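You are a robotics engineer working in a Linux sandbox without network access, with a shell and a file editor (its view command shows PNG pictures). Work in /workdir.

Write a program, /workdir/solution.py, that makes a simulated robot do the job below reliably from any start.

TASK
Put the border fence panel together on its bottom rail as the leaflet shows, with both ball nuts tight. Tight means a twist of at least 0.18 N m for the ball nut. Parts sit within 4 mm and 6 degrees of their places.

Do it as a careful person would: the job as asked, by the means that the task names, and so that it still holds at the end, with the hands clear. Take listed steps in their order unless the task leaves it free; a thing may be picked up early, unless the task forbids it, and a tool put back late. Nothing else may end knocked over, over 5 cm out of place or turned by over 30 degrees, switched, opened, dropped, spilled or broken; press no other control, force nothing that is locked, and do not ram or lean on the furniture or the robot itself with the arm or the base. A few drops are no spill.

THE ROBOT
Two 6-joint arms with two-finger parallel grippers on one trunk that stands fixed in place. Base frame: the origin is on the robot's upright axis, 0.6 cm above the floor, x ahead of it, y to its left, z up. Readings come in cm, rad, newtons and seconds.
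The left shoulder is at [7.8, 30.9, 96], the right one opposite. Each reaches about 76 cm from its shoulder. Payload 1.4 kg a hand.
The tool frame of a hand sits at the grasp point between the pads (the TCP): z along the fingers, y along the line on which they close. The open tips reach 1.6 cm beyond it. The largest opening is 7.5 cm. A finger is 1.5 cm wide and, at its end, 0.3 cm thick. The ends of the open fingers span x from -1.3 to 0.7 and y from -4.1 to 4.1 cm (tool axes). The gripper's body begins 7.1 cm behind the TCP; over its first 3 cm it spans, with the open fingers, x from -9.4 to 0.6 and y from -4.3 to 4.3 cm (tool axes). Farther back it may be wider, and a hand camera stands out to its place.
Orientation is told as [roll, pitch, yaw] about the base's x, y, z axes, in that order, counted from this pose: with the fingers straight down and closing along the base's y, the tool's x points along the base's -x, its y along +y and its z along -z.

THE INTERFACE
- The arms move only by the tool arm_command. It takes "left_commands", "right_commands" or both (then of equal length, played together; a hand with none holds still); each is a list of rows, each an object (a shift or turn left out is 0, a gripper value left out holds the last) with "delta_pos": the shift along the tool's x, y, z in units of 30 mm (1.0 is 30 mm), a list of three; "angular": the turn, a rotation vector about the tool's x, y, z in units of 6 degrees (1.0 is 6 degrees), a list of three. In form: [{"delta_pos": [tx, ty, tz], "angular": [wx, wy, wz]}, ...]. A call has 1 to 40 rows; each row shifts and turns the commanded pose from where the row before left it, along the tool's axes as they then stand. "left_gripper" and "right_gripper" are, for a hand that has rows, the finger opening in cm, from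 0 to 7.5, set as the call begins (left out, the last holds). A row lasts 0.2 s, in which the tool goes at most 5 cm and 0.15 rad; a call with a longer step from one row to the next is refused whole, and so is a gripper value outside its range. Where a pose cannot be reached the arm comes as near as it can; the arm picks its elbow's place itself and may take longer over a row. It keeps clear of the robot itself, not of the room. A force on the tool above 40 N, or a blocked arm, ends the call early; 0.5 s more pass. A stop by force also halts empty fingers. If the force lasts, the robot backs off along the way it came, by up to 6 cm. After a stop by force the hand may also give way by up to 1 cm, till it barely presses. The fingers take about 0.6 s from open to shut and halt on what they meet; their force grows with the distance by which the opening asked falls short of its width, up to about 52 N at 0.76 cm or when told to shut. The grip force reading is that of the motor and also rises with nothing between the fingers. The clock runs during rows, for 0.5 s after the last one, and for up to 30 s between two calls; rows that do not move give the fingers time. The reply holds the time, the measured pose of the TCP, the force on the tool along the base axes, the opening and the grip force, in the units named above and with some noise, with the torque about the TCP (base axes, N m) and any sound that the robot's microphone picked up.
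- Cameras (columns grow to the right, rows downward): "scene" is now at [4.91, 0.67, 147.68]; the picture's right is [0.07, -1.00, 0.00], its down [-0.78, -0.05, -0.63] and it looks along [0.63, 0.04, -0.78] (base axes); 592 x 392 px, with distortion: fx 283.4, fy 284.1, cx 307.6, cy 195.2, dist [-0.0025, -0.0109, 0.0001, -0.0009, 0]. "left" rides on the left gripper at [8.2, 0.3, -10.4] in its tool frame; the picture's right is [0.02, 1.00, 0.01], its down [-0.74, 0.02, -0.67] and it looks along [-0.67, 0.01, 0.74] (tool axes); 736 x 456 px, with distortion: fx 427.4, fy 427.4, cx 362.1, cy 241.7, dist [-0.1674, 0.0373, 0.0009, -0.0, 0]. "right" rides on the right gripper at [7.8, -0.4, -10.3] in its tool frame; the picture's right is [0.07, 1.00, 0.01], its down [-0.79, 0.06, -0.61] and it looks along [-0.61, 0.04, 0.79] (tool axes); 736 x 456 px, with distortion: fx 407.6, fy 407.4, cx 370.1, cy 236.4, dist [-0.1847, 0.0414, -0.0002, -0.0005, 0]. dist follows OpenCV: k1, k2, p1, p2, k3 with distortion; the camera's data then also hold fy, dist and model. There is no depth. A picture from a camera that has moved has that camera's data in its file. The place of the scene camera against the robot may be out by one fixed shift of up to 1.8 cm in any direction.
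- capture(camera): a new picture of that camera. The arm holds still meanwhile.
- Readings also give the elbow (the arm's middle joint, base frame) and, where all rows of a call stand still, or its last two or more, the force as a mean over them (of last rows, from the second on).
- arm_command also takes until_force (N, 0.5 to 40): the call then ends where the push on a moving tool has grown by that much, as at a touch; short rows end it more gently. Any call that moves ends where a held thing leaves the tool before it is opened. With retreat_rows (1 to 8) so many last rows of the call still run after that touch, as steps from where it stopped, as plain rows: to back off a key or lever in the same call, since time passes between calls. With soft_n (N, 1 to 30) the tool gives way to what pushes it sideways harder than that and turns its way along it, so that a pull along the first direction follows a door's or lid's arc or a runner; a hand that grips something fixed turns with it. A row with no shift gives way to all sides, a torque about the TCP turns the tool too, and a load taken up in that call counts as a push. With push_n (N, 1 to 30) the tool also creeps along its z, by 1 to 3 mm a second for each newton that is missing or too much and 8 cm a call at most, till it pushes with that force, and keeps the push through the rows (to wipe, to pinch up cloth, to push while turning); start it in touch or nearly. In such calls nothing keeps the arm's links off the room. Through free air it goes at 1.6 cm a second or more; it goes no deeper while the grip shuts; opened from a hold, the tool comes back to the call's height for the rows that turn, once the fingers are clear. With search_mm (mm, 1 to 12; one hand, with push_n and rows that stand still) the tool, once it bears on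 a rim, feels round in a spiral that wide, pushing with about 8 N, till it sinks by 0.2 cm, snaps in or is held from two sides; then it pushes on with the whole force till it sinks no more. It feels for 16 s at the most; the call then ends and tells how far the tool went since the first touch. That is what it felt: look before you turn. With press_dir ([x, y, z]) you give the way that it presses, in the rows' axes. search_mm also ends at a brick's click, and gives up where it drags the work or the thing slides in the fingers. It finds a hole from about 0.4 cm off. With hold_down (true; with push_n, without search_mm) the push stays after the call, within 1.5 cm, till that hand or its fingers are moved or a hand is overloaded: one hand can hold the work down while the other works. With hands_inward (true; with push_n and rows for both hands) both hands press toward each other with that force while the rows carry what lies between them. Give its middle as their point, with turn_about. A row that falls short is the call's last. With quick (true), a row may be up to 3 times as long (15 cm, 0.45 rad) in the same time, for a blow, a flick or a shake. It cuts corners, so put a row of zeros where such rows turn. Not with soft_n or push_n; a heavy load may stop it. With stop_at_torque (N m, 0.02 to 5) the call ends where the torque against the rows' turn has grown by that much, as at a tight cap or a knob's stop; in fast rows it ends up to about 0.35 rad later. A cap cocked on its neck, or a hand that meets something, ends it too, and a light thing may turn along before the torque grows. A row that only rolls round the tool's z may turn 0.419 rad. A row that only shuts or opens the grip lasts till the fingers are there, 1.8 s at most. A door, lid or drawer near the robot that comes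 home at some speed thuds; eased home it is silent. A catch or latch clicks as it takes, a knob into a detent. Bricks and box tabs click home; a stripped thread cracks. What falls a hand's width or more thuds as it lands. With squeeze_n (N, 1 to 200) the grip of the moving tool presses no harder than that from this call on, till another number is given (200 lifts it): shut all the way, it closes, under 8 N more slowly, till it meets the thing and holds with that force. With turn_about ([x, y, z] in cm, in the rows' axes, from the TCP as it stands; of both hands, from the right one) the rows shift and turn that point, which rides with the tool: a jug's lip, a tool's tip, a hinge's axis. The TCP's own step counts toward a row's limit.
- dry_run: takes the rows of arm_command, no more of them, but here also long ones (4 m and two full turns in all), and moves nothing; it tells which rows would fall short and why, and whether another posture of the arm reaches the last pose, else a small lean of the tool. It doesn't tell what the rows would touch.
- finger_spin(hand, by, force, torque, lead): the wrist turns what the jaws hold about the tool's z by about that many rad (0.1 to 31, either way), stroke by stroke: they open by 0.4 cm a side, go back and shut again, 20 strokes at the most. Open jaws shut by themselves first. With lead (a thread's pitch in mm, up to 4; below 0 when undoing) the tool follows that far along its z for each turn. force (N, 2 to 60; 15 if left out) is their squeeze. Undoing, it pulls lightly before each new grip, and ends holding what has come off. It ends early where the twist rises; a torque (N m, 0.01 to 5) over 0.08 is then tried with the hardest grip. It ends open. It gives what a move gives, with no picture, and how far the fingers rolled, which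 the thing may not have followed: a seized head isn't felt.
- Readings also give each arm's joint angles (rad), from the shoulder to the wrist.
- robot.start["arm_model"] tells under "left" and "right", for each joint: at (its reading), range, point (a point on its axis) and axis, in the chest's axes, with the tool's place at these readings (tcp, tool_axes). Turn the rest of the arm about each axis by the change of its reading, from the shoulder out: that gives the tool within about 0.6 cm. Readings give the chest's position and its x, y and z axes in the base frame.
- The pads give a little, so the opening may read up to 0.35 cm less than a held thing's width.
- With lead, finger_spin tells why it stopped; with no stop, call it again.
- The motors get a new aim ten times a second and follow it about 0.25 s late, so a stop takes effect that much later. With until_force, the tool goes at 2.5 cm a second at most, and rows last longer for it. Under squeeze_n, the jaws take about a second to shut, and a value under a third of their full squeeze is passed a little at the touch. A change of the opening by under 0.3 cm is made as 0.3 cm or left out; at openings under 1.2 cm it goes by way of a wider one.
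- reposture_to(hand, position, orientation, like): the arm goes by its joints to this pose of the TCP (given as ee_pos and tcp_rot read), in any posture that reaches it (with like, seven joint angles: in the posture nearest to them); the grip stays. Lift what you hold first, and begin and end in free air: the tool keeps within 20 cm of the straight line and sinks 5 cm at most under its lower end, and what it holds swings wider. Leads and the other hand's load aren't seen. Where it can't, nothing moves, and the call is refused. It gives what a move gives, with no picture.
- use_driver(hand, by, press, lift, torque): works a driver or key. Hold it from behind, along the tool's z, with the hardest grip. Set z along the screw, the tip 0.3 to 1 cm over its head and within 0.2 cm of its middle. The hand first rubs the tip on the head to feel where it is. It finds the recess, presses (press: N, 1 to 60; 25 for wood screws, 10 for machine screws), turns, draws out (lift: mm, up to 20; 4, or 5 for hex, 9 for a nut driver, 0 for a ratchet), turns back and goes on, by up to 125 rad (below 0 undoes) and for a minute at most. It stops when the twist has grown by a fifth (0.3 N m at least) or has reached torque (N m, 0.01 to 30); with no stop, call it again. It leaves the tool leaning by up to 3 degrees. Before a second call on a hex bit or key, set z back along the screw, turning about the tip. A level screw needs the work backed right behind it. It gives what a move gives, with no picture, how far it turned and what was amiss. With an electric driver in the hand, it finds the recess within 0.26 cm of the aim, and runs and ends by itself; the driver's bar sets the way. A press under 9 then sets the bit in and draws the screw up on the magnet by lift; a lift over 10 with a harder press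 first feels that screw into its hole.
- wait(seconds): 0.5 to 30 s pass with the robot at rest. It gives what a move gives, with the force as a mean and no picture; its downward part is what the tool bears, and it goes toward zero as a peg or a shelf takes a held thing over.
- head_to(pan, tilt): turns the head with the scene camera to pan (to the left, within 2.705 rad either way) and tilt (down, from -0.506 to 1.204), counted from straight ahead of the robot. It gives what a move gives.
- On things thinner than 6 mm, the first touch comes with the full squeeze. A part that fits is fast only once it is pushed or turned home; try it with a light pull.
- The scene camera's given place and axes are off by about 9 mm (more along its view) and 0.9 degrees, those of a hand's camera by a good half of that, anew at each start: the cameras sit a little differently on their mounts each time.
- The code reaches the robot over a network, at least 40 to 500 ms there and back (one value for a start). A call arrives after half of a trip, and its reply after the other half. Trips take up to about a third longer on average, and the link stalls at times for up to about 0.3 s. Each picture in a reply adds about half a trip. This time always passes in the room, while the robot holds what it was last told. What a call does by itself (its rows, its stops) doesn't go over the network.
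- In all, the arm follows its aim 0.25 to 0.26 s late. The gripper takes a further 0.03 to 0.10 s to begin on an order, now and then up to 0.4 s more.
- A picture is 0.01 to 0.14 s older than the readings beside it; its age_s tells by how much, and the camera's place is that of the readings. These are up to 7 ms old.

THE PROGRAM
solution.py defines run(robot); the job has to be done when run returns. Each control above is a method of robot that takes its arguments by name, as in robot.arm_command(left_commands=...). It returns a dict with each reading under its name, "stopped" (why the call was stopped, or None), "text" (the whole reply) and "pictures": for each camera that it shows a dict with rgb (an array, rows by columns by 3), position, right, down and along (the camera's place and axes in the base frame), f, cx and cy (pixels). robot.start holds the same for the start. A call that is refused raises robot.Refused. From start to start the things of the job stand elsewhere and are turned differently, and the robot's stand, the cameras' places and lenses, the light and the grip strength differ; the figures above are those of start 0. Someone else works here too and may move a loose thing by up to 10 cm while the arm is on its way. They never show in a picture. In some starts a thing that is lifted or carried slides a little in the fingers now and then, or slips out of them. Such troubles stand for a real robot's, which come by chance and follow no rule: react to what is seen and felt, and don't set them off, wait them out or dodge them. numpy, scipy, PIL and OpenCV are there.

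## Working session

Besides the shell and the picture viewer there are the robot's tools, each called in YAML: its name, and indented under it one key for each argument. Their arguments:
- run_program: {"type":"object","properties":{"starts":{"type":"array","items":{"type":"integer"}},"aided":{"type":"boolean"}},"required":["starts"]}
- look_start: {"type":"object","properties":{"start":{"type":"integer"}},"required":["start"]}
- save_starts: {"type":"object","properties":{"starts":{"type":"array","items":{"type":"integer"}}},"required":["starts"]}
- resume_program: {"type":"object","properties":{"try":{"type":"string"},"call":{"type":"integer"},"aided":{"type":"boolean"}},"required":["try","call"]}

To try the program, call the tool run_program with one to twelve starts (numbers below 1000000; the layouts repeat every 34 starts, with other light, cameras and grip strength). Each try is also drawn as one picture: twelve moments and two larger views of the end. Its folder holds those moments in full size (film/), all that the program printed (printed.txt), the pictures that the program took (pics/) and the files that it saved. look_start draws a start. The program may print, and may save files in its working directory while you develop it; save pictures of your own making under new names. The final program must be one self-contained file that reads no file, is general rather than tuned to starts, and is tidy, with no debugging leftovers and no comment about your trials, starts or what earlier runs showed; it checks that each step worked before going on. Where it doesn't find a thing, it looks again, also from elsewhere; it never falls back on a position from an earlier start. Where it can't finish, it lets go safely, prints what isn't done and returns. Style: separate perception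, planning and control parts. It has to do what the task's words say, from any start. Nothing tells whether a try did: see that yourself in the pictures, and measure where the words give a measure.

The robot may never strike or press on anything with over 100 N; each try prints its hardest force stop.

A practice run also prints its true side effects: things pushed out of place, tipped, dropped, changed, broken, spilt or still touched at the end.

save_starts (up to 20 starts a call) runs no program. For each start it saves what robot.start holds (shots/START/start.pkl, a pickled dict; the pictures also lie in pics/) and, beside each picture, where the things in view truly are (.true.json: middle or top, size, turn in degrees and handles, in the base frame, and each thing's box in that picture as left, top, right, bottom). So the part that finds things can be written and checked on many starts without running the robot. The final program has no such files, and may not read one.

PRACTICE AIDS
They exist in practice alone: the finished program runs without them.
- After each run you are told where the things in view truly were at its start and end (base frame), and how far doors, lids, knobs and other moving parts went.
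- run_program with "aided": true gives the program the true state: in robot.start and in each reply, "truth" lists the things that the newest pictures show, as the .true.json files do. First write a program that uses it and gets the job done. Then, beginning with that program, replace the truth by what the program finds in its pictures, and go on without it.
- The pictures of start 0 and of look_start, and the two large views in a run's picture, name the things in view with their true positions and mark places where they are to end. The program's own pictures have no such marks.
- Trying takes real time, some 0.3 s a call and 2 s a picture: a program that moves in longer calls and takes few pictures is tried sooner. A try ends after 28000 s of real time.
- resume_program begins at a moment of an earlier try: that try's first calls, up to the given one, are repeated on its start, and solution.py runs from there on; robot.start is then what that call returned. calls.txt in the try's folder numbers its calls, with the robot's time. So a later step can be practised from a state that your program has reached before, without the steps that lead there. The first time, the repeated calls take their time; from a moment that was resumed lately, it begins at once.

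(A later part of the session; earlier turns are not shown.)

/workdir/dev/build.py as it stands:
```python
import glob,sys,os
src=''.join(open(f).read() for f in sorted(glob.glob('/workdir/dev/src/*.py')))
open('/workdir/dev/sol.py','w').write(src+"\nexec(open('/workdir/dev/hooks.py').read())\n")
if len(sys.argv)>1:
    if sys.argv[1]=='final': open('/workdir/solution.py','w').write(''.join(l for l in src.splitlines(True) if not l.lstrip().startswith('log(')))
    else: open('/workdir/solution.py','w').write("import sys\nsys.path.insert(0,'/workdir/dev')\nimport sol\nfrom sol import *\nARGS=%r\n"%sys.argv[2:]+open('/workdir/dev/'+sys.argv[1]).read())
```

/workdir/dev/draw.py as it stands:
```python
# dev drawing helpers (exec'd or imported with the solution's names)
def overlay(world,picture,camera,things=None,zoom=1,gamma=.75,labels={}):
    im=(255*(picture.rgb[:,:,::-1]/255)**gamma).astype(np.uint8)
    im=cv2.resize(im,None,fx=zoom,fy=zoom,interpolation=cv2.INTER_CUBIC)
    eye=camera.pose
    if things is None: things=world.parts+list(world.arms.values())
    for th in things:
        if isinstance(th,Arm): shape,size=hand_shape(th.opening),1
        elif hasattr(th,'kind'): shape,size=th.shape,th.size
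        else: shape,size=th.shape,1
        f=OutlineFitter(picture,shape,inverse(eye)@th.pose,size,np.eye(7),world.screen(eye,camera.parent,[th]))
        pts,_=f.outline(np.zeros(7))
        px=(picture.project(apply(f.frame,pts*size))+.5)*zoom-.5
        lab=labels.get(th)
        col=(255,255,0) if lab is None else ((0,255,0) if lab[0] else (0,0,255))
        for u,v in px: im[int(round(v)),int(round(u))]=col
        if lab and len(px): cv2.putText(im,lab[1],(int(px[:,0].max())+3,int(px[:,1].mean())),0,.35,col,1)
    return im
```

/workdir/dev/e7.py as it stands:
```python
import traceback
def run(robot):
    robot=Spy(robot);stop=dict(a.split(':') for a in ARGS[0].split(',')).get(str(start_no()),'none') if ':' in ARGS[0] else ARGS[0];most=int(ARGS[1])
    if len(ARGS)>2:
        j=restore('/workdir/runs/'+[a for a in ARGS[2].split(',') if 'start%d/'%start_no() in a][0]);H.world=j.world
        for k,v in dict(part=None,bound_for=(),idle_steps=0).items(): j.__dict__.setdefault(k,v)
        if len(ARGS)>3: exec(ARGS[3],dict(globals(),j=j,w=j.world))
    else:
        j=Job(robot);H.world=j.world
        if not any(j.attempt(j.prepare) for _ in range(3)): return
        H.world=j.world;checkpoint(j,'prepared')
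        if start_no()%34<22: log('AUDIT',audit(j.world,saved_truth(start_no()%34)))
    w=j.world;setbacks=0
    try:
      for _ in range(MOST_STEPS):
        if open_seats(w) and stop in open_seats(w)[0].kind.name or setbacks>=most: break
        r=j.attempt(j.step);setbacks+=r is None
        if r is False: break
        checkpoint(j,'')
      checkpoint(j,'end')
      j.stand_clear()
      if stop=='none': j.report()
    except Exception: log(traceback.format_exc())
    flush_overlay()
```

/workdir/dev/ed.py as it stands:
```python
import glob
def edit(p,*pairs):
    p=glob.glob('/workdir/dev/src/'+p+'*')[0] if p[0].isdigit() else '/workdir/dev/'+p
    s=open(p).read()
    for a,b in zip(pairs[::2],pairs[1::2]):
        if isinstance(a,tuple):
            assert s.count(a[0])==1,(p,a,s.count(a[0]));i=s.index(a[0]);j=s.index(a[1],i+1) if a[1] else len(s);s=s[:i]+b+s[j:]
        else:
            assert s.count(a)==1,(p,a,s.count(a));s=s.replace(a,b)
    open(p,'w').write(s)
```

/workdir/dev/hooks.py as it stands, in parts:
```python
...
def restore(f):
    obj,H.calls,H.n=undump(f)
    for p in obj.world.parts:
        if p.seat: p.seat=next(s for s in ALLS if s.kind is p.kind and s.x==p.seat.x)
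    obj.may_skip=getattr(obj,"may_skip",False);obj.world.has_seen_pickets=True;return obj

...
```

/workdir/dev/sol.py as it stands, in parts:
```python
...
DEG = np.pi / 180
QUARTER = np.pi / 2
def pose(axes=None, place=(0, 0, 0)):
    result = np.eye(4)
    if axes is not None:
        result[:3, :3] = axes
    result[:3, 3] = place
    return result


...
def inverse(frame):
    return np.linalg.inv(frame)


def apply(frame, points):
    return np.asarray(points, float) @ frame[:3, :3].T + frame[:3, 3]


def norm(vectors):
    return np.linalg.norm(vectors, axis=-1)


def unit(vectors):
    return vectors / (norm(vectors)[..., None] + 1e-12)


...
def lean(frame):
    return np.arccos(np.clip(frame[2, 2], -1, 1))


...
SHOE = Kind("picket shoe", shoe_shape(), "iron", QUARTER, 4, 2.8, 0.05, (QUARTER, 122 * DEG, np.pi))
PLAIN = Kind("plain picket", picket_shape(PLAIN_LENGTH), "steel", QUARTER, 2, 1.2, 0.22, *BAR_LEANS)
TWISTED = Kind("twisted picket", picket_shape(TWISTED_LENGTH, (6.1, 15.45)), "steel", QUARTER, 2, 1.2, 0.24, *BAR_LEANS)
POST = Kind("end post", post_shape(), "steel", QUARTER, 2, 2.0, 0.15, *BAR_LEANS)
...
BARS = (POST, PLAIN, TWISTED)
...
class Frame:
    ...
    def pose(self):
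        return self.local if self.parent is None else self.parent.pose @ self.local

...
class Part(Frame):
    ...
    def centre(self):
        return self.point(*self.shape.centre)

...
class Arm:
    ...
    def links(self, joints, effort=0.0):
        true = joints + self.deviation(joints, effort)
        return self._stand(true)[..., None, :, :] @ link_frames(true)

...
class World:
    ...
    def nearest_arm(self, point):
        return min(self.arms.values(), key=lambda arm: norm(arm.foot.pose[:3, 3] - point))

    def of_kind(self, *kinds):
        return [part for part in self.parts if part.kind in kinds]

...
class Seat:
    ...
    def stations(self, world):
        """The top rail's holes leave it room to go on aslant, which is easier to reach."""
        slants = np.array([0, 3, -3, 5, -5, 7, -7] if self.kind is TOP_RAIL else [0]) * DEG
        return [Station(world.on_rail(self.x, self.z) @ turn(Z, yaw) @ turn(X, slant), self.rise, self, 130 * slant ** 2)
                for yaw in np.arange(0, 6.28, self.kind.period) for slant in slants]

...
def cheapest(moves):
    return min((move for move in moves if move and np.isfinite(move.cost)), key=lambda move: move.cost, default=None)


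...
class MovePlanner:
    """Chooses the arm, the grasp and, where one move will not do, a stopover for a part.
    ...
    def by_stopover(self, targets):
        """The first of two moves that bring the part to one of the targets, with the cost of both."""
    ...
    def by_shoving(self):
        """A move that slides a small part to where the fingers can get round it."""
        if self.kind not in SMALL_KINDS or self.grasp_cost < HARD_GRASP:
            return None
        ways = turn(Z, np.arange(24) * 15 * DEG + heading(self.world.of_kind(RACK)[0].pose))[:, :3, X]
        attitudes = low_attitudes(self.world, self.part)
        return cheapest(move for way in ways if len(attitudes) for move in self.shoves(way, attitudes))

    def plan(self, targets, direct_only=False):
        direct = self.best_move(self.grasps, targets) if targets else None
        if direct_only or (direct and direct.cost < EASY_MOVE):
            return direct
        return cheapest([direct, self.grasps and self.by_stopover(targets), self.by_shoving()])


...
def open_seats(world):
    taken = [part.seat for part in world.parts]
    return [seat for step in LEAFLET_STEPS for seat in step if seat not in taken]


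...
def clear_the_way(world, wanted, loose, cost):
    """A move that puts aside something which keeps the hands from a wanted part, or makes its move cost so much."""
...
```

View /workdir/tmp/a.png

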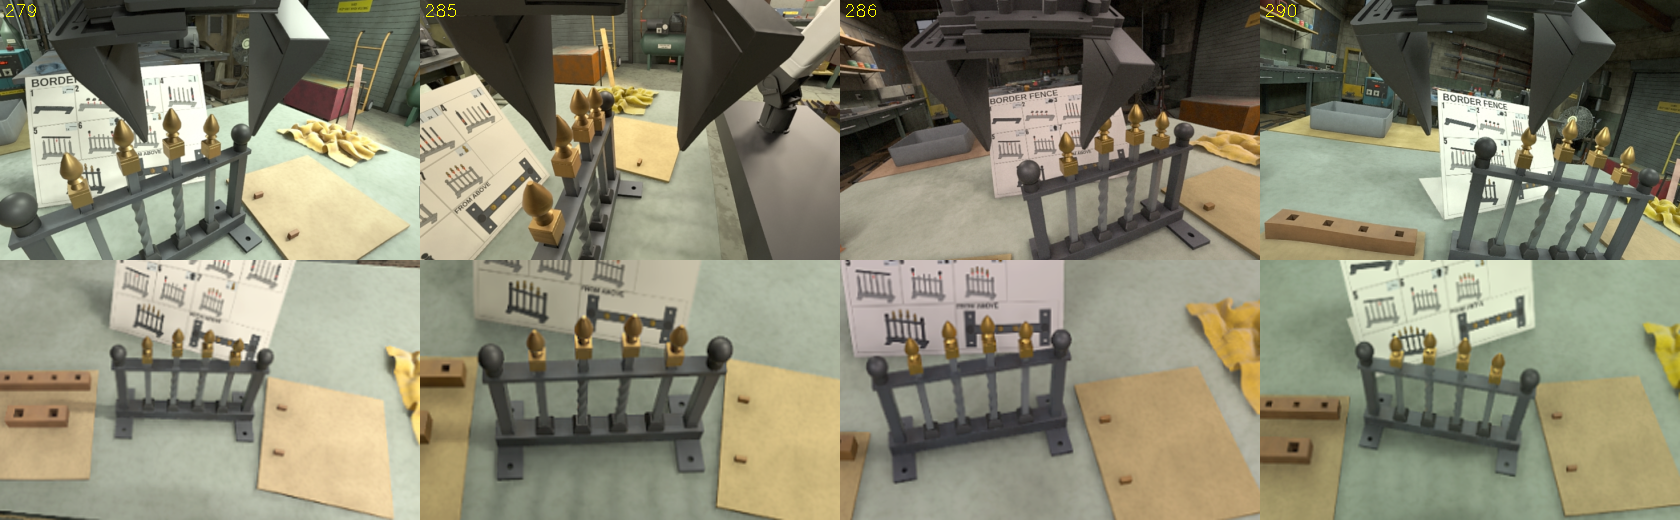

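View /workdir/runs/066_start283/film.png

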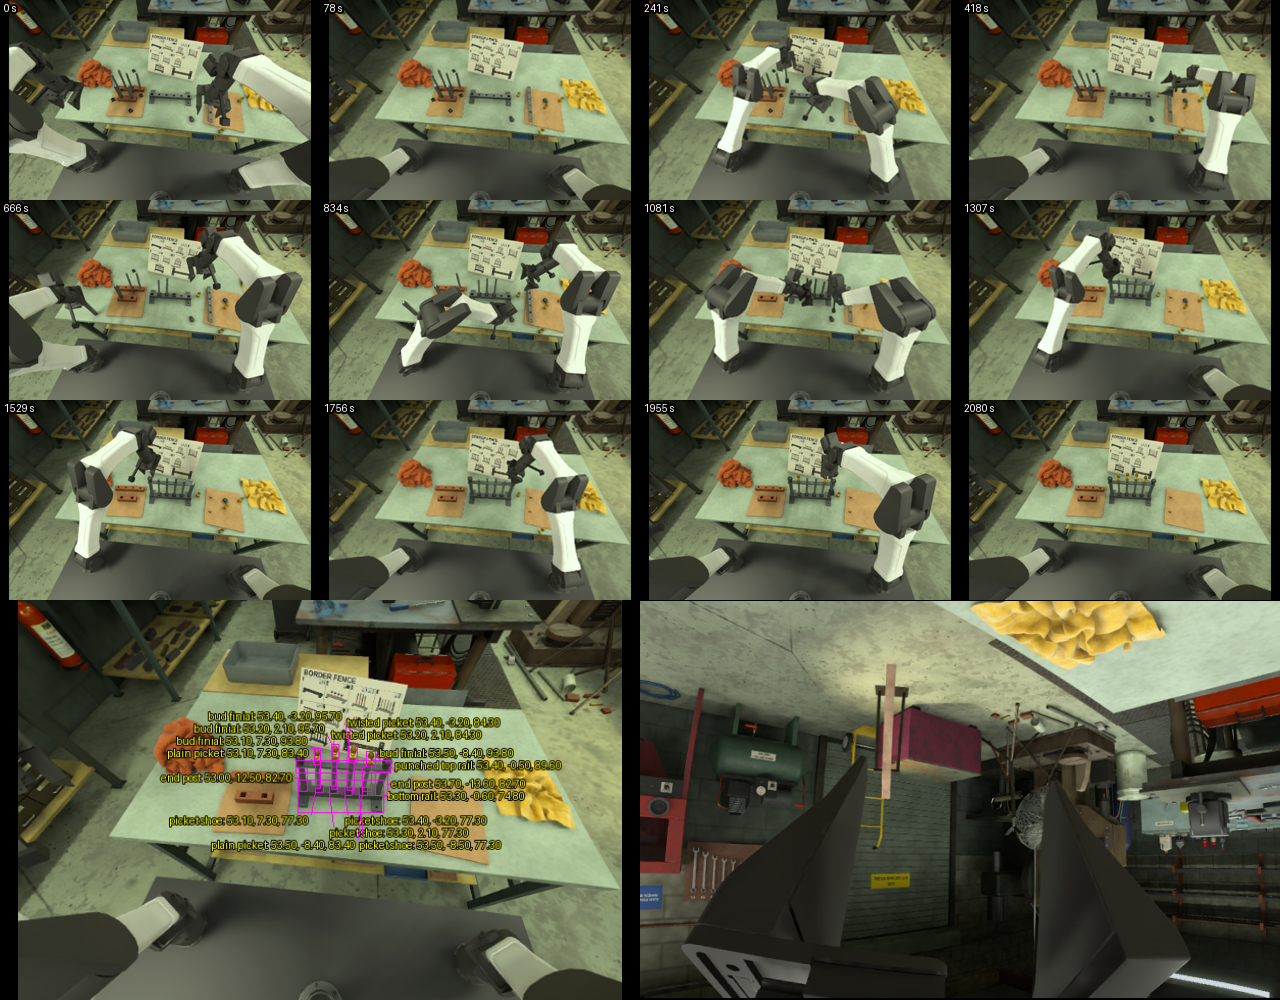

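```bash
cd /workdir/dev; grep -E "MOVE|SETBACK|PUT|!!" ../runs/063_start249/log.txt | cut -c1-170 | head -32; ls ../runs/063_start249/ck_{1,2}??.pkl; sed -n 1,75p src/50_plan.py; grep -n "^PLAIN\|^TWISTED\|^POST \|^POST=" -A4 src/10_model.py; grep -n "class Kind" -A45 src/10_model.py
```

```text
[67 185] MOVE picket shoe left [39.5  25.5  74.82] cost 0.0 hold [-0.   -0.61  1.84] tilt 28 open 4.2 -8.4
[79 203] MOVE picket shoe left [39.32 25.64 78.12] cost 0.0 hold [ 0.01 -0.61  1.74] tilt 28 open 3.7 -8.4
[91 223] PUT picket shoe (-8.4, np.float64(0.24)) true [-8.32  0.18  4.48] yaw 0 tilt 0 | believed [-8.42 -0.01  4.53] yaw 0.8 lean 0.4
[92 223] MOVE picket shoe left [47.09 39.93 74.86] cost 0.2 hold [ 0.   -0.93  1.65] tilt 46 open 4.2 -2.8
[103 242] MOVE picket shoe left [46.87 39.85 78.25] cost 0.0 hold [-0.   -0.9   1.59] tilt 46 open 3.7 -2.8
[115 264] PUT picket shoe (-2.8, np.float64(0.29)) true [-2.67 -0.01  4.48] yaw 0 tilt 0 | believed [-2.74 -0.07  4.46] yaw 0.1 lean 0.3
[116 264] MOVE picket shoe left [52.51 20.73 74.83] cost 2.4 hold [ 0.93 -0.    1.65] tilt 46 open 4.2 2.8
[126 277] MOVE picket shoe left [52.27 20.73 78.23] cost 0.0 hold [ 0.88 -0.01  1.69] tilt 46 open 3.7 2.8
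[145 310] PUT picket shoe (2.8, np.float64(0.29)) true [2.78 0.01 4.48] yaw -2 tilt 0 | believed [ 2.77 -0.09  4.45] yaw -1.5 lean 0.3
[159 365] MOVE plain picket left [54.47 36.74 83.17] cost 0.1 hold [-0.26  0.   13.42] tilt 40 open 2.7 -8.4
[170 399] MOVE plain picket left [54.46 36.94 90.48] cost 0.0 hold [-0.3  -0.   13.21] tilt 41 open 2.3 -8.4
[194 438] PUT plain picket (-8.4, np.float64(0.73)) true [-8.32  0.08 10.99] yaw 0 tilt 0 | believed [-8.38 -0.03 10.71] yaw 0.0 lean 0.4
[195 438] MOVE twisted picket left [57.22 32.77 84.1 ] cost 0.0 hold [ 0.   -0.26 16.04] tilt 40 open 2.7 -2.8
[209 477] MOVE twisted picket left [57.29 32.69 91.39] cost 0.0 hold [-0.01 -0.22 15.98] tilt 41 open 2.3 -2.8
[235 521] PUT twisted picket (-2.8, np.float64(0.28)) true [-2.78 -0.01 11.95] yaw 0 tilt 0 | believed [-2.81  0.11 11.86] yaw 0.2 lean 0.9
[236 521] MOVE end post left [48.27 33.46 82.52] cost 1.0 hold [ 0.   -0.19 12.53] tilt 28 open 3.5 [42.   56.   73.16]
[249 569] MOVE end post left [48.28 33.44 90.17] cost 1.0 hold [ 0.01 -0.1  12.26] tilt 28 open 3.0 [38.   58.   73.16]
[259 581] PUT end post None true [-62.84 -14.67   9.07] yaw 39 tilt 0 | believed [-63.02 -15.34   8.96] yaw 40.3 lean 0.1
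[260 581] MOVE SHOVE picket shoe left [77.94 32.29 74.02] cost 19.6 hold [-0.62  2.61  1.83] tilt 63 open 0.0 [69.98 36.5  73.23]
[275 615] MOVE picket shoe left [69.85 36.19 74.01] cost 2.9 hold [ 0.24 -0.9   1.65] tilt 46 open 4.4 [40.   -2.   73.17]
[287 633] MOVE picket shoe left [69.88 36.08 77.23] cost 0.1 hold [-0.01 -1.01  1.69] tilt 46 open 3.7 8.4
[301 662] PUT picket shoe (8.4, np.float64(0.25)) true [8.44 0.13 4.48] yaw 0 tilt 0 | believed [8.34 0.06 4.47] yaw 0.4 lean 0.4
[302 662] MOVE plain picket left [57.63 21.89 83.21] cost 0.3 hold [ 0.   -0.34 15.67] tilt 58 open 2.7 8.4
[317 684] MOVE plain picket left [57.78 21.78 90.72] cost 0.2 hold [-0.   -0.14 15.73] tilt 58 open 2.3 8.4
[337 710] PUT plain picket (8.4, np.float64(0.16)) true [ 8.43 -0.08 10.99] yaw 0 tilt 0 | believed [ 8.4  -0.05 10.93] yaw -0.2 lean 0.0
[338 710] MOVE twisted picket left [54.96 27.19 84.1 ] cost 0.1 hold [ 0.32 -0.   15.99] tilt 52 open 2.7 2.8
[350 728] MOVE twisted picket left [54.86 27.06 91.29] cost 0.1 hold [ 0.37  0.   16.05] tilt 52 open 2.3 2.8
[382 777] PUT twisted picket (2.8, np.float64(0.21)) true [ 2.88  0.01 11.95] yaw 0 tilt 0 | believed [ 2.8  -0.04 11.92] yaw -0.7 lean 0.2
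[383 777] MOVE end post left [48.57 25.98 82.5 ] cost 0.0 hold [ 0.   -0.22 12.51] tilt 34 open 3.5 -14.0
[394 795] MOVE end post left [48.63 25.98 89.91] cost 0.0 hold [-0.   -0.17 12.3 ] tilt 34 open 3.0 -14.0
[408 814] PUT end post (-14.0, np.float64(0.37)) true [-13.98   0.17  10.24] yaw 0 tilt 0 | believed [-13.95  -0.11  10.25] yaw -0.2 lean 0.0
[409 814] MOVE end post left [37.87 58.18 81.59] cost 0.6 hold [-0.   -0.36 10.01] tilt 64 open 3.5 14.0
../runs/063_start249/ck_103.pkl
../runs/063_start249/ck_115.pkl
../runs/063_start249/ck_126.pkl
../runs/063_start249/ck_145.pkl
../runs/063_start249/ck_152.pkl
../runs/063_start249/ck_158.pkl
../runs/063_start249/ck_170.pkl
../runs/063_start249/ck_194.pkl
../runs/063_start249/ck_209.pkl
../runs/063_start249/ck_235.pkl
../runs/063_start249/ck_249.pkl
../runs/063_start249/ck_259.pkl
../runs/063_start249/ck_274.pkl
../runs/063_start249/ck_287.pkl


# =============================================================================
# Planning: room to move, and paths through it
# =============================================================================

JOINT_LEVERS = np.array([55, 50, 40, 25, 22, 12])
TRAVEL_MARGIN = 2.4


def cargo_spheres(kind, size, in_tool):
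    """Rows of x, y, z and radius that cover a part which has this pose in the tool."""
    spheres = []
    for low, high in kind.shape.boxes * size:
        half = (high - low) / 2
        radius = 0.95 * norm(np.sort(half)[:2])
        reach = np.eye(3)[half.argmax()] * max(half.max() - 0.7 * radius, 0)
        for share in np.linspace(-1, 1, int(1.5 * norm(reach) / radius) + 2):
            spheres.append((*apply(in_tool, (low + high) / 2 + share * reach), radius))
    return np.array(spheres)


class Room:
    """What one arm has to keep clear of, now or when some more seats are filled.
    Each box has a factor on the margin that it needs. Till all pickets have been seen, their whole row is shunned."""

    def __init__(self, world, arm, without=(), partner=True, filled=()):
        self.arm = arm
        boxes = [(np.eye(4), (-50, -150, 0), (200, 150, world.bench), 0.35)]
        boxes += [(np.eye(4), low, high, 1.5) for low, high in ROBOT_BODY.boxes]
        small_parts = [part for part in world.of_kind(*SMALL_KINDS) if part.certainty]
        boxes += [(world.table.pose, *box, 0.5) for box in world.cloth_boxes(small_parts)]
        for seat in filled:
            boxes += [(world.on_rail(seat.x, seat.z), *box, 1.0) for box in seat.kind.shape.boxes * world.size]
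        if arm and not world.has_seen_pickets:
            boxes += [(rack.pose, (-11, RACK_DEPTH - 4, 0), (11, RACK_DEPTH + 4, 22), 1.0) for rack in world.of_kind(RACK)]
        for part in world.parts:
            if part not in without and part.parent is not arm:
                for low, high in part.shape.boxes * part.size:
                    is_support = part.kind is BOTTOM_RAIL or (part.kind in (RACK, BOARD) and low[2] == 0)
                    boxes.append((part.pose, low, high, 0.35 if is_support else 1.0))
        frames, lows, highs, cares = (np.array(column, np.float32) for column in zip(*boxes))
        to_local = inverse(frames @ shift(*(lows + highs).T / 2)).astype(np.float32)
        self.to_local, self.halves, self.cares = to_local[:, :3], (highs - lows)[..., None] / 2, cares[:, None]
        self.is_flat = (highs - lows)[:, :2].min(axis=1) > 12
        self.balls = np.array([(6, 30 * side, z, 6.0) for side in SIDES.values() for z in (88, 94)])
        if partner:
            self.add_arm(world.other(arm))

    def add_arm(self, arm, lowered=0):
        self.balls = np.r_[self.balls, np.column_stack(arm.spheres(arm.joints, arm.opening)) - (0, 0, lowered, 0)]

    def box_distances(self, points):
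        """Rows: boxes. Columns: points."""
        local = self.to_local @ np.vstack([points.T, np.ones(len(points))]).astype(np.float32)
        outside = np.maximum(np.abs(local, out=local) - self.halves, 0, out=local)
        return np.sqrt(np.einsum("bin,bin->bn", outside, outside))

    def gaps(self, points, radii, least_care=0.0):
        """The clearance of each sphere, divided by the factor of what is nearest."""
        to_boxes = (self.box_distances(points) - radii) / np.maximum(self.cares, least_care)
        to_balls = (cdist(points, self.balls[:, :3]) - self.balls[:, 3]).min(axis=1) - radii
        return np.minimum(to_boxes.min(axis=0), to_balls / 2)

    def ease(self, joints, opening, cargo=None, travelling=False):
        """For each row of joint angles, the clearance as a share of the margin that is wanted."""
        if len(joints) > 60:
            return np.concatenate([self.ease(some, opening, cargo, travelling) for some in np.array_split(joints, 2)])
        centres, radii = self.arm.spheres(joints, opening, cargo)
        first = len(LINK_SPHERES)
        gaps = self.gaps(centres.reshape(-1, 3), np.tile(radii, len(joints)), 0.8 * travelling).reshape(len(joints), -1)
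        own = (norm(centres[:, first:, None] - centres[:, None, :4]) - radii[:4]).min(axis=2) - radii[first:]
        gaps[:, first:] = np.minimum(gaps[:, first:], own)
        if travelling:
            return np.minimum(gaps[:, 2:].min(axis=1) / TRAVEL_MARGIN, 0.15 + self.leeway(joints, opening) / 2)
283:PLAIN_LENGTH, TWISTED_LENGTH = 19.5, 21.5
284-POST_SHOULDER, POST_LENGTH = 16.0, 18.0
285-TOP_RAIL_THICKNESS = 0.8
286-BALL_HEIGHT, BALL_RADIUS = 2.67, 1.6
287-THREAD_LEAD = 0.125 / (2 * np.pi)
--
414:PLAIN = Kind("plain picket", picket_shape(PLAIN_LENGTH), "steel", QUARTER, 2, 1.2, 0.22, *BAR_LEANS)
415:TWISTED = Kind("twisted picket", picket_shape(TWISTED_LENGTH, (6.1, 15.45)), "steel", QUARTER, 2, 1.2, 0.24, *BAR_LEANS)
416:POST = Kind("end post", post_shape(), "steel", QUARTER, 2, 2.0, 0.15, *BAR_LEANS)
417-TOP_RAIL = Kind("punched top rail", top_rail_shape(), "steel", np.pi, 1, 2.5, 0.4)
418-NUT = Kind("ball nut", nut_shape(), "iron", 15 * DEG, 2, 2 * BALL_RADIUS, 0.12, (79 * DEG,), (45 * DEG, 107 * DEG))
419-FINIAL = Kind("bud finial", finial_shape(), "brass", QUARTER, 4, 2.0, 0.07, (88.5 * DEG,), (30 * DEG, 47 * DEG, 66 * DEG))
420-RACK = Kind("bar rack", loaded_rack_shape(), "wood", 2 * np.pi)
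385:class Kind:
386-    """A sort of thing: how it looks, its turning symmetry, how many the kit has, its width in
387-    the grip, its mass in kg, the leans in which it can lie, and those in which it may be propped."""
388-    name: str
389-    shape: Shape
390-    material: str
391-    period: float
392-    count: int = 1
393-    width: float = 0.0
394-    mass: float = 0.0
395-    leans: tuple = ()
396-    props: tuple = ()
397-
398-    @functools.lru_cache(maxsize=64)
399-    def resting(self, leaning, size):
400-        """The pose in which it rests with this lean, with its middle over the origin."""
401-        turned = turn(Y, leaning)
402-        lowest = min(apply(turned, solid)[:, 2].min() for solid in self.shape.solids)
403-        return shift(*-size * np.r_[apply(turned, self.shape.centre)[:2], lowest]) @ turned
404-
405-    def settled(self, place, size):
406-        """The pose into which it tips when it is let go in this one."""
407-        leaning, spun = min((0, *self.leans), key=lambda each: abs(each - lean(place))), turn(Z, spin(place))
408-        return place @ inverse(self.resting(lean(place), size) @ spun) @ self.resting(leaning, size) @ spun
409-
410-
411-BAR_LEANS = (QUARTER,), (28 * DEG, 50 * DEG, 74 * DEG, 106 * DEG)
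412-BOTTOM_RAIL = Kind("bottom rail", bottom_rail_shape(), "steel", np.pi)
413-SHOE = Kind("picket shoe", shoe_shape(), "iron", QUARTER, 4, 2.8, 0.05, (QUARTER, 122 * DEG, np.pi))
414-PLAIN = Kind("plain picket", picket_shape(PLAIN_LENGTH), "steel", QUARTER, 2, 1.2, 0.22, *BAR_LEANS)
415-TWISTED = Kind("twisted picket", picket_shape(TWISTED_LENGTH, (6.1, 15.45)), "steel", QUARTER, 2, 1.2, 0.24, *BAR_LEANS)
416-POST = Kind("end post", post_shape(), "steel", QUARTER, 2, 2.0, 0.15, *BAR_LEANS)
417-TOP_RAIL = Kind("punched top rail", top_rail_shape(), "steel", np.pi, 1, 2.5, 0.4)
418-NUT = Kind("ball nut", nut_shape(), "iron", 15 * DEG, 2, 2 * BALL_RADIUS, 0.12, (79 * DEG,), (45 * DEG, 107 * DEG))
419-FINIAL = Kind("bud finial", finial_shape(), "brass", QUARTER, 4, 2.0, 0.07, (88.5 * DEG,), (30 * DEG, 47 * DEG, 66 * DEG))
420-RACK = Kind("bar rack", loaded_rack_shape(), "wood", 2 * np.pi)
421-BOARD = Kind("board", board_shape(), "wood", 2 * np.pi)
422-LEAFLET = Kind("leaflet", leaflet_shape(), "paper", 2 * np.pi)
423-BARS = (POST, PLAIN, TWISTED)
424-FIXTURES = (BOTTOM_RAIL, LEAFLET, RACK, BOARD)
425-SMALL_KINDS = (SHOE, NUT, FINIAL)
426-LOOSE_KINDS = (*BARS, TOP_RAIL, *SMALL_KINDS)
427-
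428-# Sections of a finger: z, back x, front x, inner and outer y from the opening.
429-FINGER_SECTIONS = np.array([
430-    (-7.0, -9.4, 0.8, 0.1, 2.0), (-4.3, -9.4, 0.8, 0.1, 2.0), (-3.2, -5.85, 0.70, 0.40, 1.49),
```

```bash
cd /workdir/dev; cat h5.py; grep -n "def restore" -A22 hooks.py; nproc
```

```text
# offline run of the whole plan: h5.py moved(0/1) starts..
from sol import *
import sys
mv=int(sys.argv[1])
for st in map(int,sys.argv[2:]):
    w=world_of(st);rnd=np.random.default_rng(st+100*mv);t0=time.time()
    for a in w.arms.values(): a.joints=a.command=parked(a)
    for k in range(200*bool(mv)):
        an=rnd.uniform(0,6.28);T=shift(*rnd.uniform(4,10)*np.r_[np.cos(an),np.sin(an)])@w.rail.pose@turn(Z,rnd.uniform(-.2,.2))
        sp=apply(T,np.r_[ring(0,2,6.5,x=14),ring(0,2,6.5,x=-14),np.outer(np.linspace(-15,15,9),(1,0,0))])
        if w.inside_boards(sp).max()<0 and min(norm((sp-p.centre)[:,:2]).min() for p in w.parts if p.is_loose)>3: w.rail.local=inverse(w.table.pose)@T;break
    while len(w.of_kind(NUT))<2:
        c=np.r_[rnd.uniform(25,75),rnd.uniform(-65,20),0];c[2]=w.support(c)
        if w.inside_bench(c)>2 and abs(w.inside_boards(c))>1.8 and norm(c[:2]-(6,-30))<66 and Room(w,None,(),False).gaps((c+3*UP)[None],0,1)[0]>2.95 and min(norm((c-p.centre)[:2]) for p in w.parts)>5 and apply(inverse(w.rail.pose),c)[1]<18:
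            Part(w,NUT,shift(*c)@turn(Z,rnd.uniform(0,6.28))@NUT.resting(NUT.leans[0],w.size),w.table).certainty=SURE
    out=[];skip=False
    for k in range(50):
        if not open_seats(w): break
        m=next_move(w,False) or next_move(w,False)
        if not m:
            kind=ready_steps(w)[0][0].kind;m=next_move(w,True)
            if not skip or not m: out.append('%s %s%s'%('SKIP' if m else 'NONE',kind.name,[p.centre[:2].round() for p in w.of_kind(kind) if not p.seat]));skip=True
            if not m: break
        p=m.part;p.setbacks+=.25*(not m.target.seat)
        if not m.target.seat or m.cost>3: out.append('%s%s %s %.1f %s->%s'%('DRAG '*m.is_shove,p.kind.name.split()[-1],m.arm.name[0],m.cost,p.centre[:2].astype(int),'seat' if m.target.seat else m.target.pose[:2,3].astype(int)))
        p.seat=m.target.seat;p.local=inverse(p.parent.pose)@(w.on_rail(p.seat.x,p.seat.z) if p.seat else m.target.pose)
    print(st,w.rail.centre[:2].astype(int),'%.0fs'%(time.time()-t0),' | '.join(o for o in out if not(o.startswith('nut') and float(o.split()[2])<5))[:600],flush=True)
96:def restore(f):
97-    obj,H.calls,H.n=undump(f)
98-    for p in obj.world.parts:
99-        if p.seat: p.seat=next(s for s in ALLS if s.kind is p.kind and s.x==p.seat.x)
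100-    obj.may_skip=getattr(obj,"may_skip",False);obj.world.has_seen_pickets=True;return obj
101-
102-def audit(w,tr):
103-    r=[t for t in tr if t['name']=='bottom rail'][0];yaw=wrap(r['yaw']*DEG+QUARTER,np.pi)-QUARTER
104-    T=shift(*r['centre'][:2],r['foot_top_z'][0])@turn(Z,yaw)@inverse(w.rail.pose);out=[];used=set();worst=0
105-    for t in tr:
106-        p=min(w.of_kind(BOTTOM_RAIL,*LOOSE_KINDS),key=lambda p:norm(apply(T,p.centre)-t['centre']));dd=norm(apply(T,p.centre)-t['centre'])
107-        if dd>2: out.append('MISS %s %s'%(t['name'],np.round(t['centre'][:2])));continue
108-        used.add(p);worst=max(worst,dd);dy=wrap(heading(T@p.pose)-t['yaw']*DEG,p.kind.period)/DEG
109-        if p.kind.name!=t['name']: out.append('%s as %s'%(t['name'],p.kind.name+'?'*(2-p.certainty)))
110-        elif abs(lean(p.pose)/DEG-t['tilt'])>6 or abs(dy)>8 or p.certainty<2: out.append('%s%s lean %.0f/%s dyaw %.0f'%(t['name'],'?'*(2-p.certainty),lean(p.pose)/DEG,t['tilt'],dy))
111-    out+=['+%s%s%s %.0f'%(p.kind.name.split()[-1],'?'*(2-p.certainty),p.centre[:2].round(),lean(p.pose)/DEG) for p in w.parts if p not in used and p.kind not in FIXTURES]
112-    return 'k %.3f/%.3f worst %.1f; '%(w.size,r['size'][0]/32,worst)+'; '.join(out)
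113-def start_no(): return int(os.getcwd().split('start')[-1].split('_')[0])
114-_undump=undump
115-def undump(f):
116-    o=_undump(f);w=o.get('world') if isinstance(o,dict) else getattr(o[0],'world',None) if isinstance(o,tuple) else None
117-    if w and w.first_sight is None and w.front is not None:
118-        g=f.split('/raw/')[0].split('/ck_')[0]+'/raw/000.pkl'
2
```

```bash
cd /workdir/dev; grep -n "def picket_shape" -A16 src/10_model.py; grep -n "def nearest_arm" -A4 src/30_belief.py; grep -n "def links" -A4 src/30_belief.py; grep -n "def come_to_rest" -A10 src/30_belief.py; grep -n "def is_loose" -A3 src/30_belief.py
cat > r1.py <<'E'
from sol import *
j=restore('/workdir/runs/063_start249/ck_158.pkl');w=j.world
shoe=[p for p in w.of_kind(SHOE) if p.is_loose][0];bars=[p for p in w.of_kind(*BARS)]
a=w.nearest_arm(shoe.centre);foot=a.links(a.joints)[0][:3,3];print(foot)
way=unit((shoe.centre-foot)*(1,1,0))
bars.sort(key=lambda b:abs(np.cross(way,b.centre-foot)[Z]))
for n in range(1,7):
    t=time.time();pl=MovePlanner(w,shoe,bars[:n]);m=pl.by_shoving()
    print(n,bars[n-1].kind.name,bars[n-1].centre,pl.grasp_cost,m and (m.cost,m.target.pose[:2,3]),'%.1fs'%(time.time()-t))
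for b in bars:
    m=MovePlanner(w,b).plan([]);print(b.kind.name,m and (m.arm.name,m.cost,m.target.pose[:3,3],lean(m.target.pose),m.hold[:3,3]))
E
python3 r1.py
```

```text
320:def picket_shape(length, twist=None):
321-    """A square bar; between the two heights of a twist it makes one whole turn."""
322-    foot, head = [(0, 0.42), (0.18, 0.6)], [(length - 0.18, 0.6), (length, 0.42)]
323-    if twist is None:
324-        return Shape().solid(foot + head, bevel=0.1).finish()
325-    low, high = twist
326-    shape = Shape().solid(foot + [(low, 0.6)], head=False, bevel=0.1).solid([(high, 0.6)] + head, foot=False, bevel=0.1)
327-    rings = [apply(turn(Z, 2 * np.pi * share), ring(low + share * (high - low), 0.6, bevel=0.1))
328-             for share in np.linspace(0, 1, 33)]
329-    shape.skin(rings, foot=False, head=False)
330-    shape.normals[(np.ptp(shape.ends[..., 2], axis=1) == 0) & (shape.owner == 2)] = 0
331-    return shape.finish()
332-
333-
334-def post_shape():
335-    shape = Shape().solid([(0, 1.0), (POST_SHOULDER, 1.0)], bevel=0.13)
336-    stud = [(POST_SHOULDER, 0.38), (POST_LENGTH - 0.1, 0.38), (POST_LENGTH, 0.3)]
337:    def nearest_arm(self, point):
338-        return min(self.arms.values(), key=lambda arm: norm(arm.foot.pose[:3, 3] - point))
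339-
340-    def of_kind(self, *kinds):
341-        return [part for part in self.parts if part.kind in kinds]
225:    def links(self, joints, effort=0.0):
226-        true = joints + self.deviation(joints, effort)
227-        return self._stand(true)[..., None, :, :] @ link_frames(true)
228-
229-    @property
125:    def come_to_rest(self, place):
126-        """It has sunk to the height and the lean of this pose, and tipped on from there, about where it was."""
127-        middle = shift(*self.centre)
128-        offset = to_twist(inverse(middle) @ self.pose @ inverse(place) @ middle)
129-        resting = self.kind.settled(middle @ from_twist(offset * (1, 1, 0, 0, 0, 1)) @ inverse(middle) @ place, self.size)
130-        self.local = inverse(self.parent.pose) @ resting
131-        self.upset(0.3 * abs(offset[Z]) + abs(lean(resting) - lean(place)))
132-
133-    def swap_ends(self):
134-        """Counts the other end of a picket, which looks the same, as its foot."""
135-        swap, change = shift(z=self.shape.extent[Z] * self.size) @ turn(Y, np.pi), np.eye(len(self.world.covariance))
103:    def is_loose(self):
104-        return self.kind in LOOSE_KINDS and not (self.seat or self.is_held)
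105-
106-    @property
[ 6.75 30.24 95.88]
1 twisted picket [57.22 32.73 84.12] inf None 3.7s
2 end post [48.27 33.43 82.55] inf None 3.8s
3 twisted picket [54.95 27.16 84.1 ] inf None 7.1s
4 plain picket [54.47 36.74 83.17] inf (np.float64(13.90902725146845), array([69.88, 36.49])) 12.6s
5 end post [48.56 25.93 82.57] inf (np.float64(12.786052166910244), array([69.88, 36.49])) 13.2s
6 plain picket [57.61 21.85 83.28] inf (np.float64(12.267483551672727), array([69.88, 36.49])) 14.7s
twisted picket ('left', np.float64(1.0000139116297435), array([37.  , 59.  , 73.17]), np.float64(0.0), array([ 0.  , -0.19, 16.09]))
end post ('left', np.float64(1.000014006910559), array([40.  , 52.  , 73.17]), np.float64(0.0), array([-0.  , -0.19, 12.53]))
twisted picket ('left', np.float64(1.0018096797090303), array([45.  , 50.  , 73.17]), np.float64(0.0), array([ 0.19,  0.  , 16.09]))
plain picket ('left', np.float64(1.0568350956745327), array([43.  , 61.  , 73.17]), np.float64(0.0), array([-0.1,  0. , 13.5]))
end post ('left', np.float64(1.0010256160795201), array([39.  , 60.  , 73.17]), np.float64(0.0), array([-0.  , -0.22, 12.51]))
plain picket ('left', np.float64(1.100284090966491), array([49.  , 56.  , 73.17]), np.float64(0.0), array([ 0.  , -0.19, 15.81]))
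```

```bash
cd /workdir/dev; python3 - <<'E'
from ed import edit
edit('53','''def bring_forward(world, loose):''','''def open_a_lane(world, wanted, loose):
    """A move that puts aside one of as few bars as must go, for a hand to get at a wanted part behind them."""
    def is_in_reach(without):
        planner = MovePlanner(world, part, without)
        return planner.grasps or planner.by_shoving()

    for part in wanted:
        bars = [bar for bar in loose if bar.kind in BARS and norm((bar.centre - part.centre)[:2]) < 35]
        if part.kind is SHOE and is_in_reach(bars):
            for bar in sorted(bars, key=lambda bar: bar.kind is POST):
                if is_in_reach([other for other in bars if other is not bar]):
                    bars.remove(bar)
            return cheapest(MovePlanner(world, bar).plan([]) for bar in bars)
    return None


def bring_forward(world, loose):''',
'''def move_for_step(world, seats, loose):''','''def move_for_step(world, seats, loose, is_stuck):''',
'''    return clear_the_way(world, wanted, loose, move.cost if move else np.inf) or move
''','''    move = clear_the_way(world, wanted, loose, move.cost if move else np.inf) or move
    return move or (open_a_lane(world, wanted, loose) if is_stuck else None)
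''',
'''move_for_step(world, seats, loose)
    return move''','''move_for_step(world, seats, loose, may_skip)
    return move''')
E
python3 build.py e7.py "top rail" 8 063_start249/ck_158.pkl
```

```text
(no output)
```

resume_program:
  try: "063_start249"
  call: 158
  aided: true

```text
start 249: the program ran to its end; ended at 1187 s after 394 calls; force stops 0; side effects: none; picture: runs/067_start249/film.png
truly, at the start (base frame, cm): bottom rail middle [53.3, -0.5, 74.8], turned -88.0 degrees; picket shoe middle [52.3, 20.7, 74.8], turned -146.0 degrees; plain picket middle [54.1, 36.8, 83.1], turned 115.0 degrees; bud finial middle [54.5, -49.3, 76.8], turned 9.0 degrees; picket shoe middle [39.4, 25.4, 74.8], turned 52.0 degrees; twisted picket middle [56.9, 32.8, 84.0], turned -174.0 degrees; bud finial middle [31.3, -32.9, 75.9], turned 24.0 degrees; picket shoe middle [46.8, 39.9, 74.8], turned 39.0 degrees; twisted picket middle [54.7, 27.2, 84.0], turned 110.0 degrees; bud finial middle [47.9, -38.1, 76.8], turned 55.0 degrees; picket shoe middle [77.7, 32.4, 73.9], turned -47.0 degrees; plain picket middle [57.4, 21.9, 83.1], turned -93.0 degrees; bud finial middle [56.7, -20.9, 75.9], turned 119.0 degrees; end post middle [48.0, 33.4, 82.4], turned 93.0 degrees; end post middle [48.3, 25.9, 82.4], turned -178.0 degrees; punched top rail middle [50.6, -28.2, 75.5], turned 177.0 degrees
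truly, at the end (base frame, cm): bottom rail middle [53.3, -0.5, 74.8], turned -88.0 degrees; picket shoe middle [53.4, -3.2, 77.3], turned -178.0 degrees; plain picket middle [53.5, -8.4, 83.4], turned 91.0 degrees; bud finial middle [54.5, -49.3, 76.8], turned 9.0 degrees; picket shoe middle [53.1, 7.3, 77.3], turned 92.0 degrees; twisted picket middle [53.4, -3.1, 84.3], turned -178.0 degrees; bud finial middle [31.3, -32.9, 75.9], turned 24.0 degrees; picket shoe middle [53.3, 2.1, 77.3], turned 92.0 degrees; twisted picket middle [53.3, 2.1, 84.3], turned 92.0 degrees; bud finial middle [47.9, -38.1, 76.8], turned 55.0 degrees; picket shoe middle [53.5, -8.4, 77.3], turned 1.0 degrees; plain picket middle [53.1, 7.3, 83.4], turned -88.0 degrees; bud finial middle [56.7, -20.9, 75.9], turned 119.0 degrees; end post middle [53.0, 12.6, 82.7], turned 91.0 degrees; end post middle [53.7, -13.7, 82.7], turned -178.0 degrees; punched top rail middle [50.6, -28.2, 75.5], turned 177.0 degrees
```

```bash
cd /workdir/dev; grep -E "MOVE|SETBACK|PUT|!!|Trace|Error" ../runs/067_start249/log.txt | cut -c1-170
```

```text
[159 0] MOVE end post left [48.27 33.43 82.55] cost 1.0 hold [-0.   -0.19 12.53] tilt 28 open 3.5 [39.   63.   73.17]
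[173 413] MOVE end post left [48.19 33.19 89.96] cost 1.0 hold [-0.01 -0.21 12.16] tilt 29 open 3.0 [36.   63.   73.17]
[184 426] PUT end post None true [-68.25 -16.61   9.07] yaw 41 tilt 0 | believed [-68.28 -17.02   8.95] yaw 44.1 lean 0.1
[185 426] MOVE twisted picket left [54.97 27.16 84.1 ] cost 1.0 hold [ 0.19 -0.   16.09] tilt 28 open 2.7 [45.   49.   73.17]
[197 472] MOVE twisted picket left [54.95 27.08 91.54] cost 1.0 hold [ 0.36 -0.   16.08] tilt 29 open 2.3 [47.   50.   73.17]
[209 487] PUT twisted picket None true [-53.87  -5.27  10.77] yaw 17 tilt 0 | believed [-53.99  -5.76  10.76] yaw 17.3 lean 0.1
[210 487] MOVE twisted picket left [57.23 32.74 84.1 ] cost 1.0 hold [ 0.   -0.19 16.09] tilt 28 open 2.7 [39.   38.   74.01]
[222 533] MOVE twisted picket left [57.33 32.6  91.42] cost 1.0 hold [-0.01 -0.24 16.16] tilt 29 open 2.3 [39.   37.   74.01]
[232 546] PUT twisted picket None true [-40.52 -14.27  11.63] yaw 19 tilt 0 | believed [-40.51 -14.68  11.69] yaw 19.7 lean 0.0
[233 546] MOVE end post left [48.56 25.94 82.53] cost 1.1 hold [-0.   -0.11 12.55] tilt 16 open 3.5 [41.   24.   74.02]
[248 593] MOVE end post left [48.64 26.09 89.85] cost 1.1 hold [ 0.01  0.03 12.48] tilt 15 open 3.0 [41.   24.   74.02]
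[257 604] PUT end post None true [-26.59 -12.63   9.92] yaw -30 tilt 0 | believed [-26.56 -12.86   9.97] yaw -29.0 lean 0.4
[258 604] MOVE plain picket left [54.46 36.74 83.18] cost 1.9 hold [ 0.   -0.26 13.41] tilt 40 open 2.7 [52.   60.   73.17]
[269 648] MOVE plain picket left [54.38 36.76 90.57] cost 1.6 hold [-0.   -0.15 13.42] tilt 40 open 2.2 [35.   50.   73.17]
[286 676] PUT plain picket None true [-43.16 -19.63   0.64] yaw -7 tilt 90 | believed [-54.09 -18.52   8.64] yaw -6.5 lean 0.4
[306 756] MOVE SHOVE picket shoe left [77.8  32.22 74.  ] cost 13.0 hold [0.55 2.3  2.05] tilt 58 open 0.0 [69.   40.38 73.2 ]
[319 798] MOVE picket shoe left [68.4  40.64 73.99] cost 1.7 hold [ 0.42 -0.73  1.73] tilt 40 open 4.4 8.4
[332 815] MOVE picket shoe left [68.52 40.67 77.34] cost 0.1 hold [ 0.04 -1.24  1.56] tilt 41 open 3.7 8.4
[346 840] PUT picket shoe (8.4, np.float64(0.36)) true [ 8.43 -0.08  4.48] yaw 0 tilt 0 | believed [ 8.32 -0.08  4.49] yaw 0.3 lean 0.2
[347 840] MOVE plain picket left [57.6  21.85 83.21] cost 0.0 hold [-0.   -0.19 13.46] tilt 28 open 2.7 -8.4
[361 860] MOVE plain picket left [57.86 21.85 91.06] cost 0.0 hold [-0.01 -0.23 13.38] tilt 28 open 2.3 -8.4
[382 884] PUT plain picket (-8.4, np.float64(0.14)) true [-8.32  0.08 10.99] yaw 0 tilt 0 | believed [-8.41  0.06 10.94] yaw 0.1 lean 0.2
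[383 884] MOVE plain picket left [33.79 39.28 73.65] cost 0.7 hold [-1.43 -0.01 13.27] tilt 82 open 2.7 8.4
[397 908] MOVE plain picket left [33.72 39.36 81.08] cost 0.5 hold [-1.33  0.01 13.05] tilt 82 open 2.2 8.4
[418 950] PUT plain picket (8.4, np.float64(0.47)) true [ 8.43 -0.08 10.99] yaw -1 tilt 180 | believed [ 8.45 -0.1  10.89] yaw -0.2 lean 0.2
[419 950] MOVE twisted picket left [46.92 49.86 83.27] cost 0.1 hold [ 0.26  0.   16.03] tilt 40 open 2.7 -2.8
[432 972] MOVE twisted picket left [46.71 49.95 90.38] cost 0.0 hold [ 0.2  -0.   16.05] tilt 41 open 2.3 -2.8
[452 1003] PUT twisted picket (-2.8, np.float64(0.34)) true [-2.77  0.1  11.95] yaw 0 tilt 0 | believed [-2.82 -0.06 12.02] yaw -0.4 lean 0.3
[453 1003] MOVE twisted picket left [38.88 37.05 84.1 ] cost 0.2 hold [ 0.   -0.29 16.  ] tilt 46 open 2.7 2.8
[466 1022] MOVE twisted picket left [37.77 36.63 88.99] cost 0.1 hold [-0.   -0.   18.09] tilt 51 open 2.2 2.8
[491 1069] PUT twisted picket (2.8, np.float64(0.43)) true [ 2.78  0.01 11.95] yaw 0 tilt 0 | believed [ 2.77  0.07 11.9 ] yaw -0.1 lean 1.1
[492 1069] MOVE end post left [35.96 63.07 81.66] cost 0.1 hold [-0.   -0.29 12.45] tilt 46 open 3.5 -14.0
[505 1091] MOVE end post left [35.67 63.09 88.93] cost 0.0 hold [ 0.   -0.21 12.46] tilt 46 open 3.0 -14.0
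[521 1122] PUT end post (-14.0, np.float64(0.91)) true [-13.98   0.17  10.24] yaw -1 tilt 0 | believed [-14.03   0.11   9.91] yaw 0.1 lean 0.3
[522 1122] MOVE end post right [40.84 24.08 82.53] cost 0.1 hold [ 0.   -0.38 12.31] tilt 70 open 3.5 14.0
[535 1147] MOVE end post right [40.6  24.02 89.27] cost 0.0 hold [ 0.   -0.37 12.33] tilt 70 open 3.0 14.0
[550 1176] PUT end post (14.0, np.float64(0.22)) true [14.09 -0.06 10.24] yaw 0 tilt 0 | believed [14.   -0.11 10.13] yaw 0.1 lean 0.4
```

```bash
cd /workdir/dev; awk -F'[][ ]' '$2>=269 && $2<=306' ../runs/067_start249/log.txt | cut -c1-220 | head -40
cat > r2.py <<'E'
from sol import *
old=MovePlanner.leanings
MovePlanner.leanings=lambda s: [QUARTER] if s.kind in (PLAIN,TWISTED) else old(s)
for rep in range(2):
  j=restore('/workdir/runs/063_start249/ck_158.pkl');w=j.world
  for b in sorted(w.of_kind(PLAIN,TWISTED),key=lambda b:-b.centre[1])[:3]:
    t=time.time();st=[e for s in open_seats(w) if s.kind is b.kind for e in s.stations(w)]
    m=MovePlanner(w,b).by_stopover(st);print(b.kind.name,m and (m.arm.name,m.cost,apply(m.target.pose,b.shape.centre),m.target.pose[:3,2],m.hold[:3,3],np.arccos(-m.hold[2,2])/DEG),'%.0fs'%(time.time()-t))
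    if m:
        b.local=inverse(b.parent.pose)@m.target.pose;m=MovePlanner(w,b).plan(st);print('   then',m and (m.arm.name,m.cost,m.target.seat and m.target.seat.x))
E
python3 r2.py
```

```text
[269 648] pic 69 left d0.05/0.14 pl:0.97/0 pl:1.00/0 sh:0.82/1
[269 648] CHECKPOINT  real 933s
[269 648] MOVE plain picket left [54.38 36.76 90.57] cost 1.6 hold [-0.   -0.15 13.42] tilt 40 open 2.2 [35.   50.   73.17]
[272 653] pic 70 left d0.01/0.13 pl:0.96/0 po:1.00/0 tw:0.86/12
[273 655]    settle 0 0.94 [ 0.    0.21 -0.19] -> [ 0.    0.21 -0.19] F [0.9 0.4 0.5]
[279 661] pic 71 left d0.08/0.12 !pl:0.54/1 po:1.00/5 tw:0.72/2 tw:0.85/3
[282 664] pic 72 left d0.05/0.12 !pl:0.41/8 ba:1.00/0 po:0.91/4 tw:0.78/4 tw:0.90/1
[286 676] PUT plain picket None true [-43.16 -19.63   0.64] yaw -7 tilt 90 | believed [-54.09 -18.52   8.64] yaw -6.5 lean 0.4
[286 676] pic 73 right d0.10/0.26 pl:0.54/7 !po:0.60/9 tw:0.87/9 tw:0.93/2
[286 676] CHECKPOINT  real 964s
[287 676] pic 74 scene  !bo:0.90/1 !pu:0.68/3 !po:0.95/1 !tw:0.94/2 !tw:0.86/2 !fi:0.83/1 !fi:0.94/0 !nu:0.99/0 !sh:0.61/1 !fi:0.80/0
[291 691] pic 75 scene  !bo:0.93/5 !ba:0.79/7 !bo:0.99/1 !pu:0.92/7 !po:0.93/1 !po:0.99/2 !tw:0.97/1 !tw:0.84/2 !pl:0.90/0 !fi:0.86/1 !fi:0.94/0 !fi:0.67/1 !nu:0.99/0 !nu:0.83/1 !sh:0.83/3 !pl:0.92/6 !fi:0.91/0
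[294 700] pic 76 left d0.06/0.12 ba:0.76/7 po:1.00/5 tw:0.83/8 tw:1.00/0 !pl:0.67/8
[297 713] pic 77 left d0.04/0.12 ba:0.81/4 tw:0.79/6 tw:0.85/3 pl:0.97/14
[300 726] pic 78 right d0.07/0.15 bo:0.94/2 pu:0.96/13 fi:0.93/3 nu:1.00/1 pl:0.82/3 fi:0.98/3
[303 749] pic 79 left d0.04/0.11 ba:0.80/2 po:1.00/3 tw:0.89/4 pl:0.97/7
[306 756] MOVE SHOVE picket shoe left [77.8  32.22 74.  ] cost 13.0 hold [0.55 2.3  2.05] tilt 58 open 0.0 [69.   40.38 73.2 ]
[306 756] pic 80 right d0.04/0.13 bo:0.97/1 pu:0.99/1 fi:0.96/0 nu:1.00/0 fi:0.99/1
plain picket None 1s
twisted picket None 0s
twisted picket None 0s
plain picket None 1s
twisted picket None 0s
twisted picket None 0s
```

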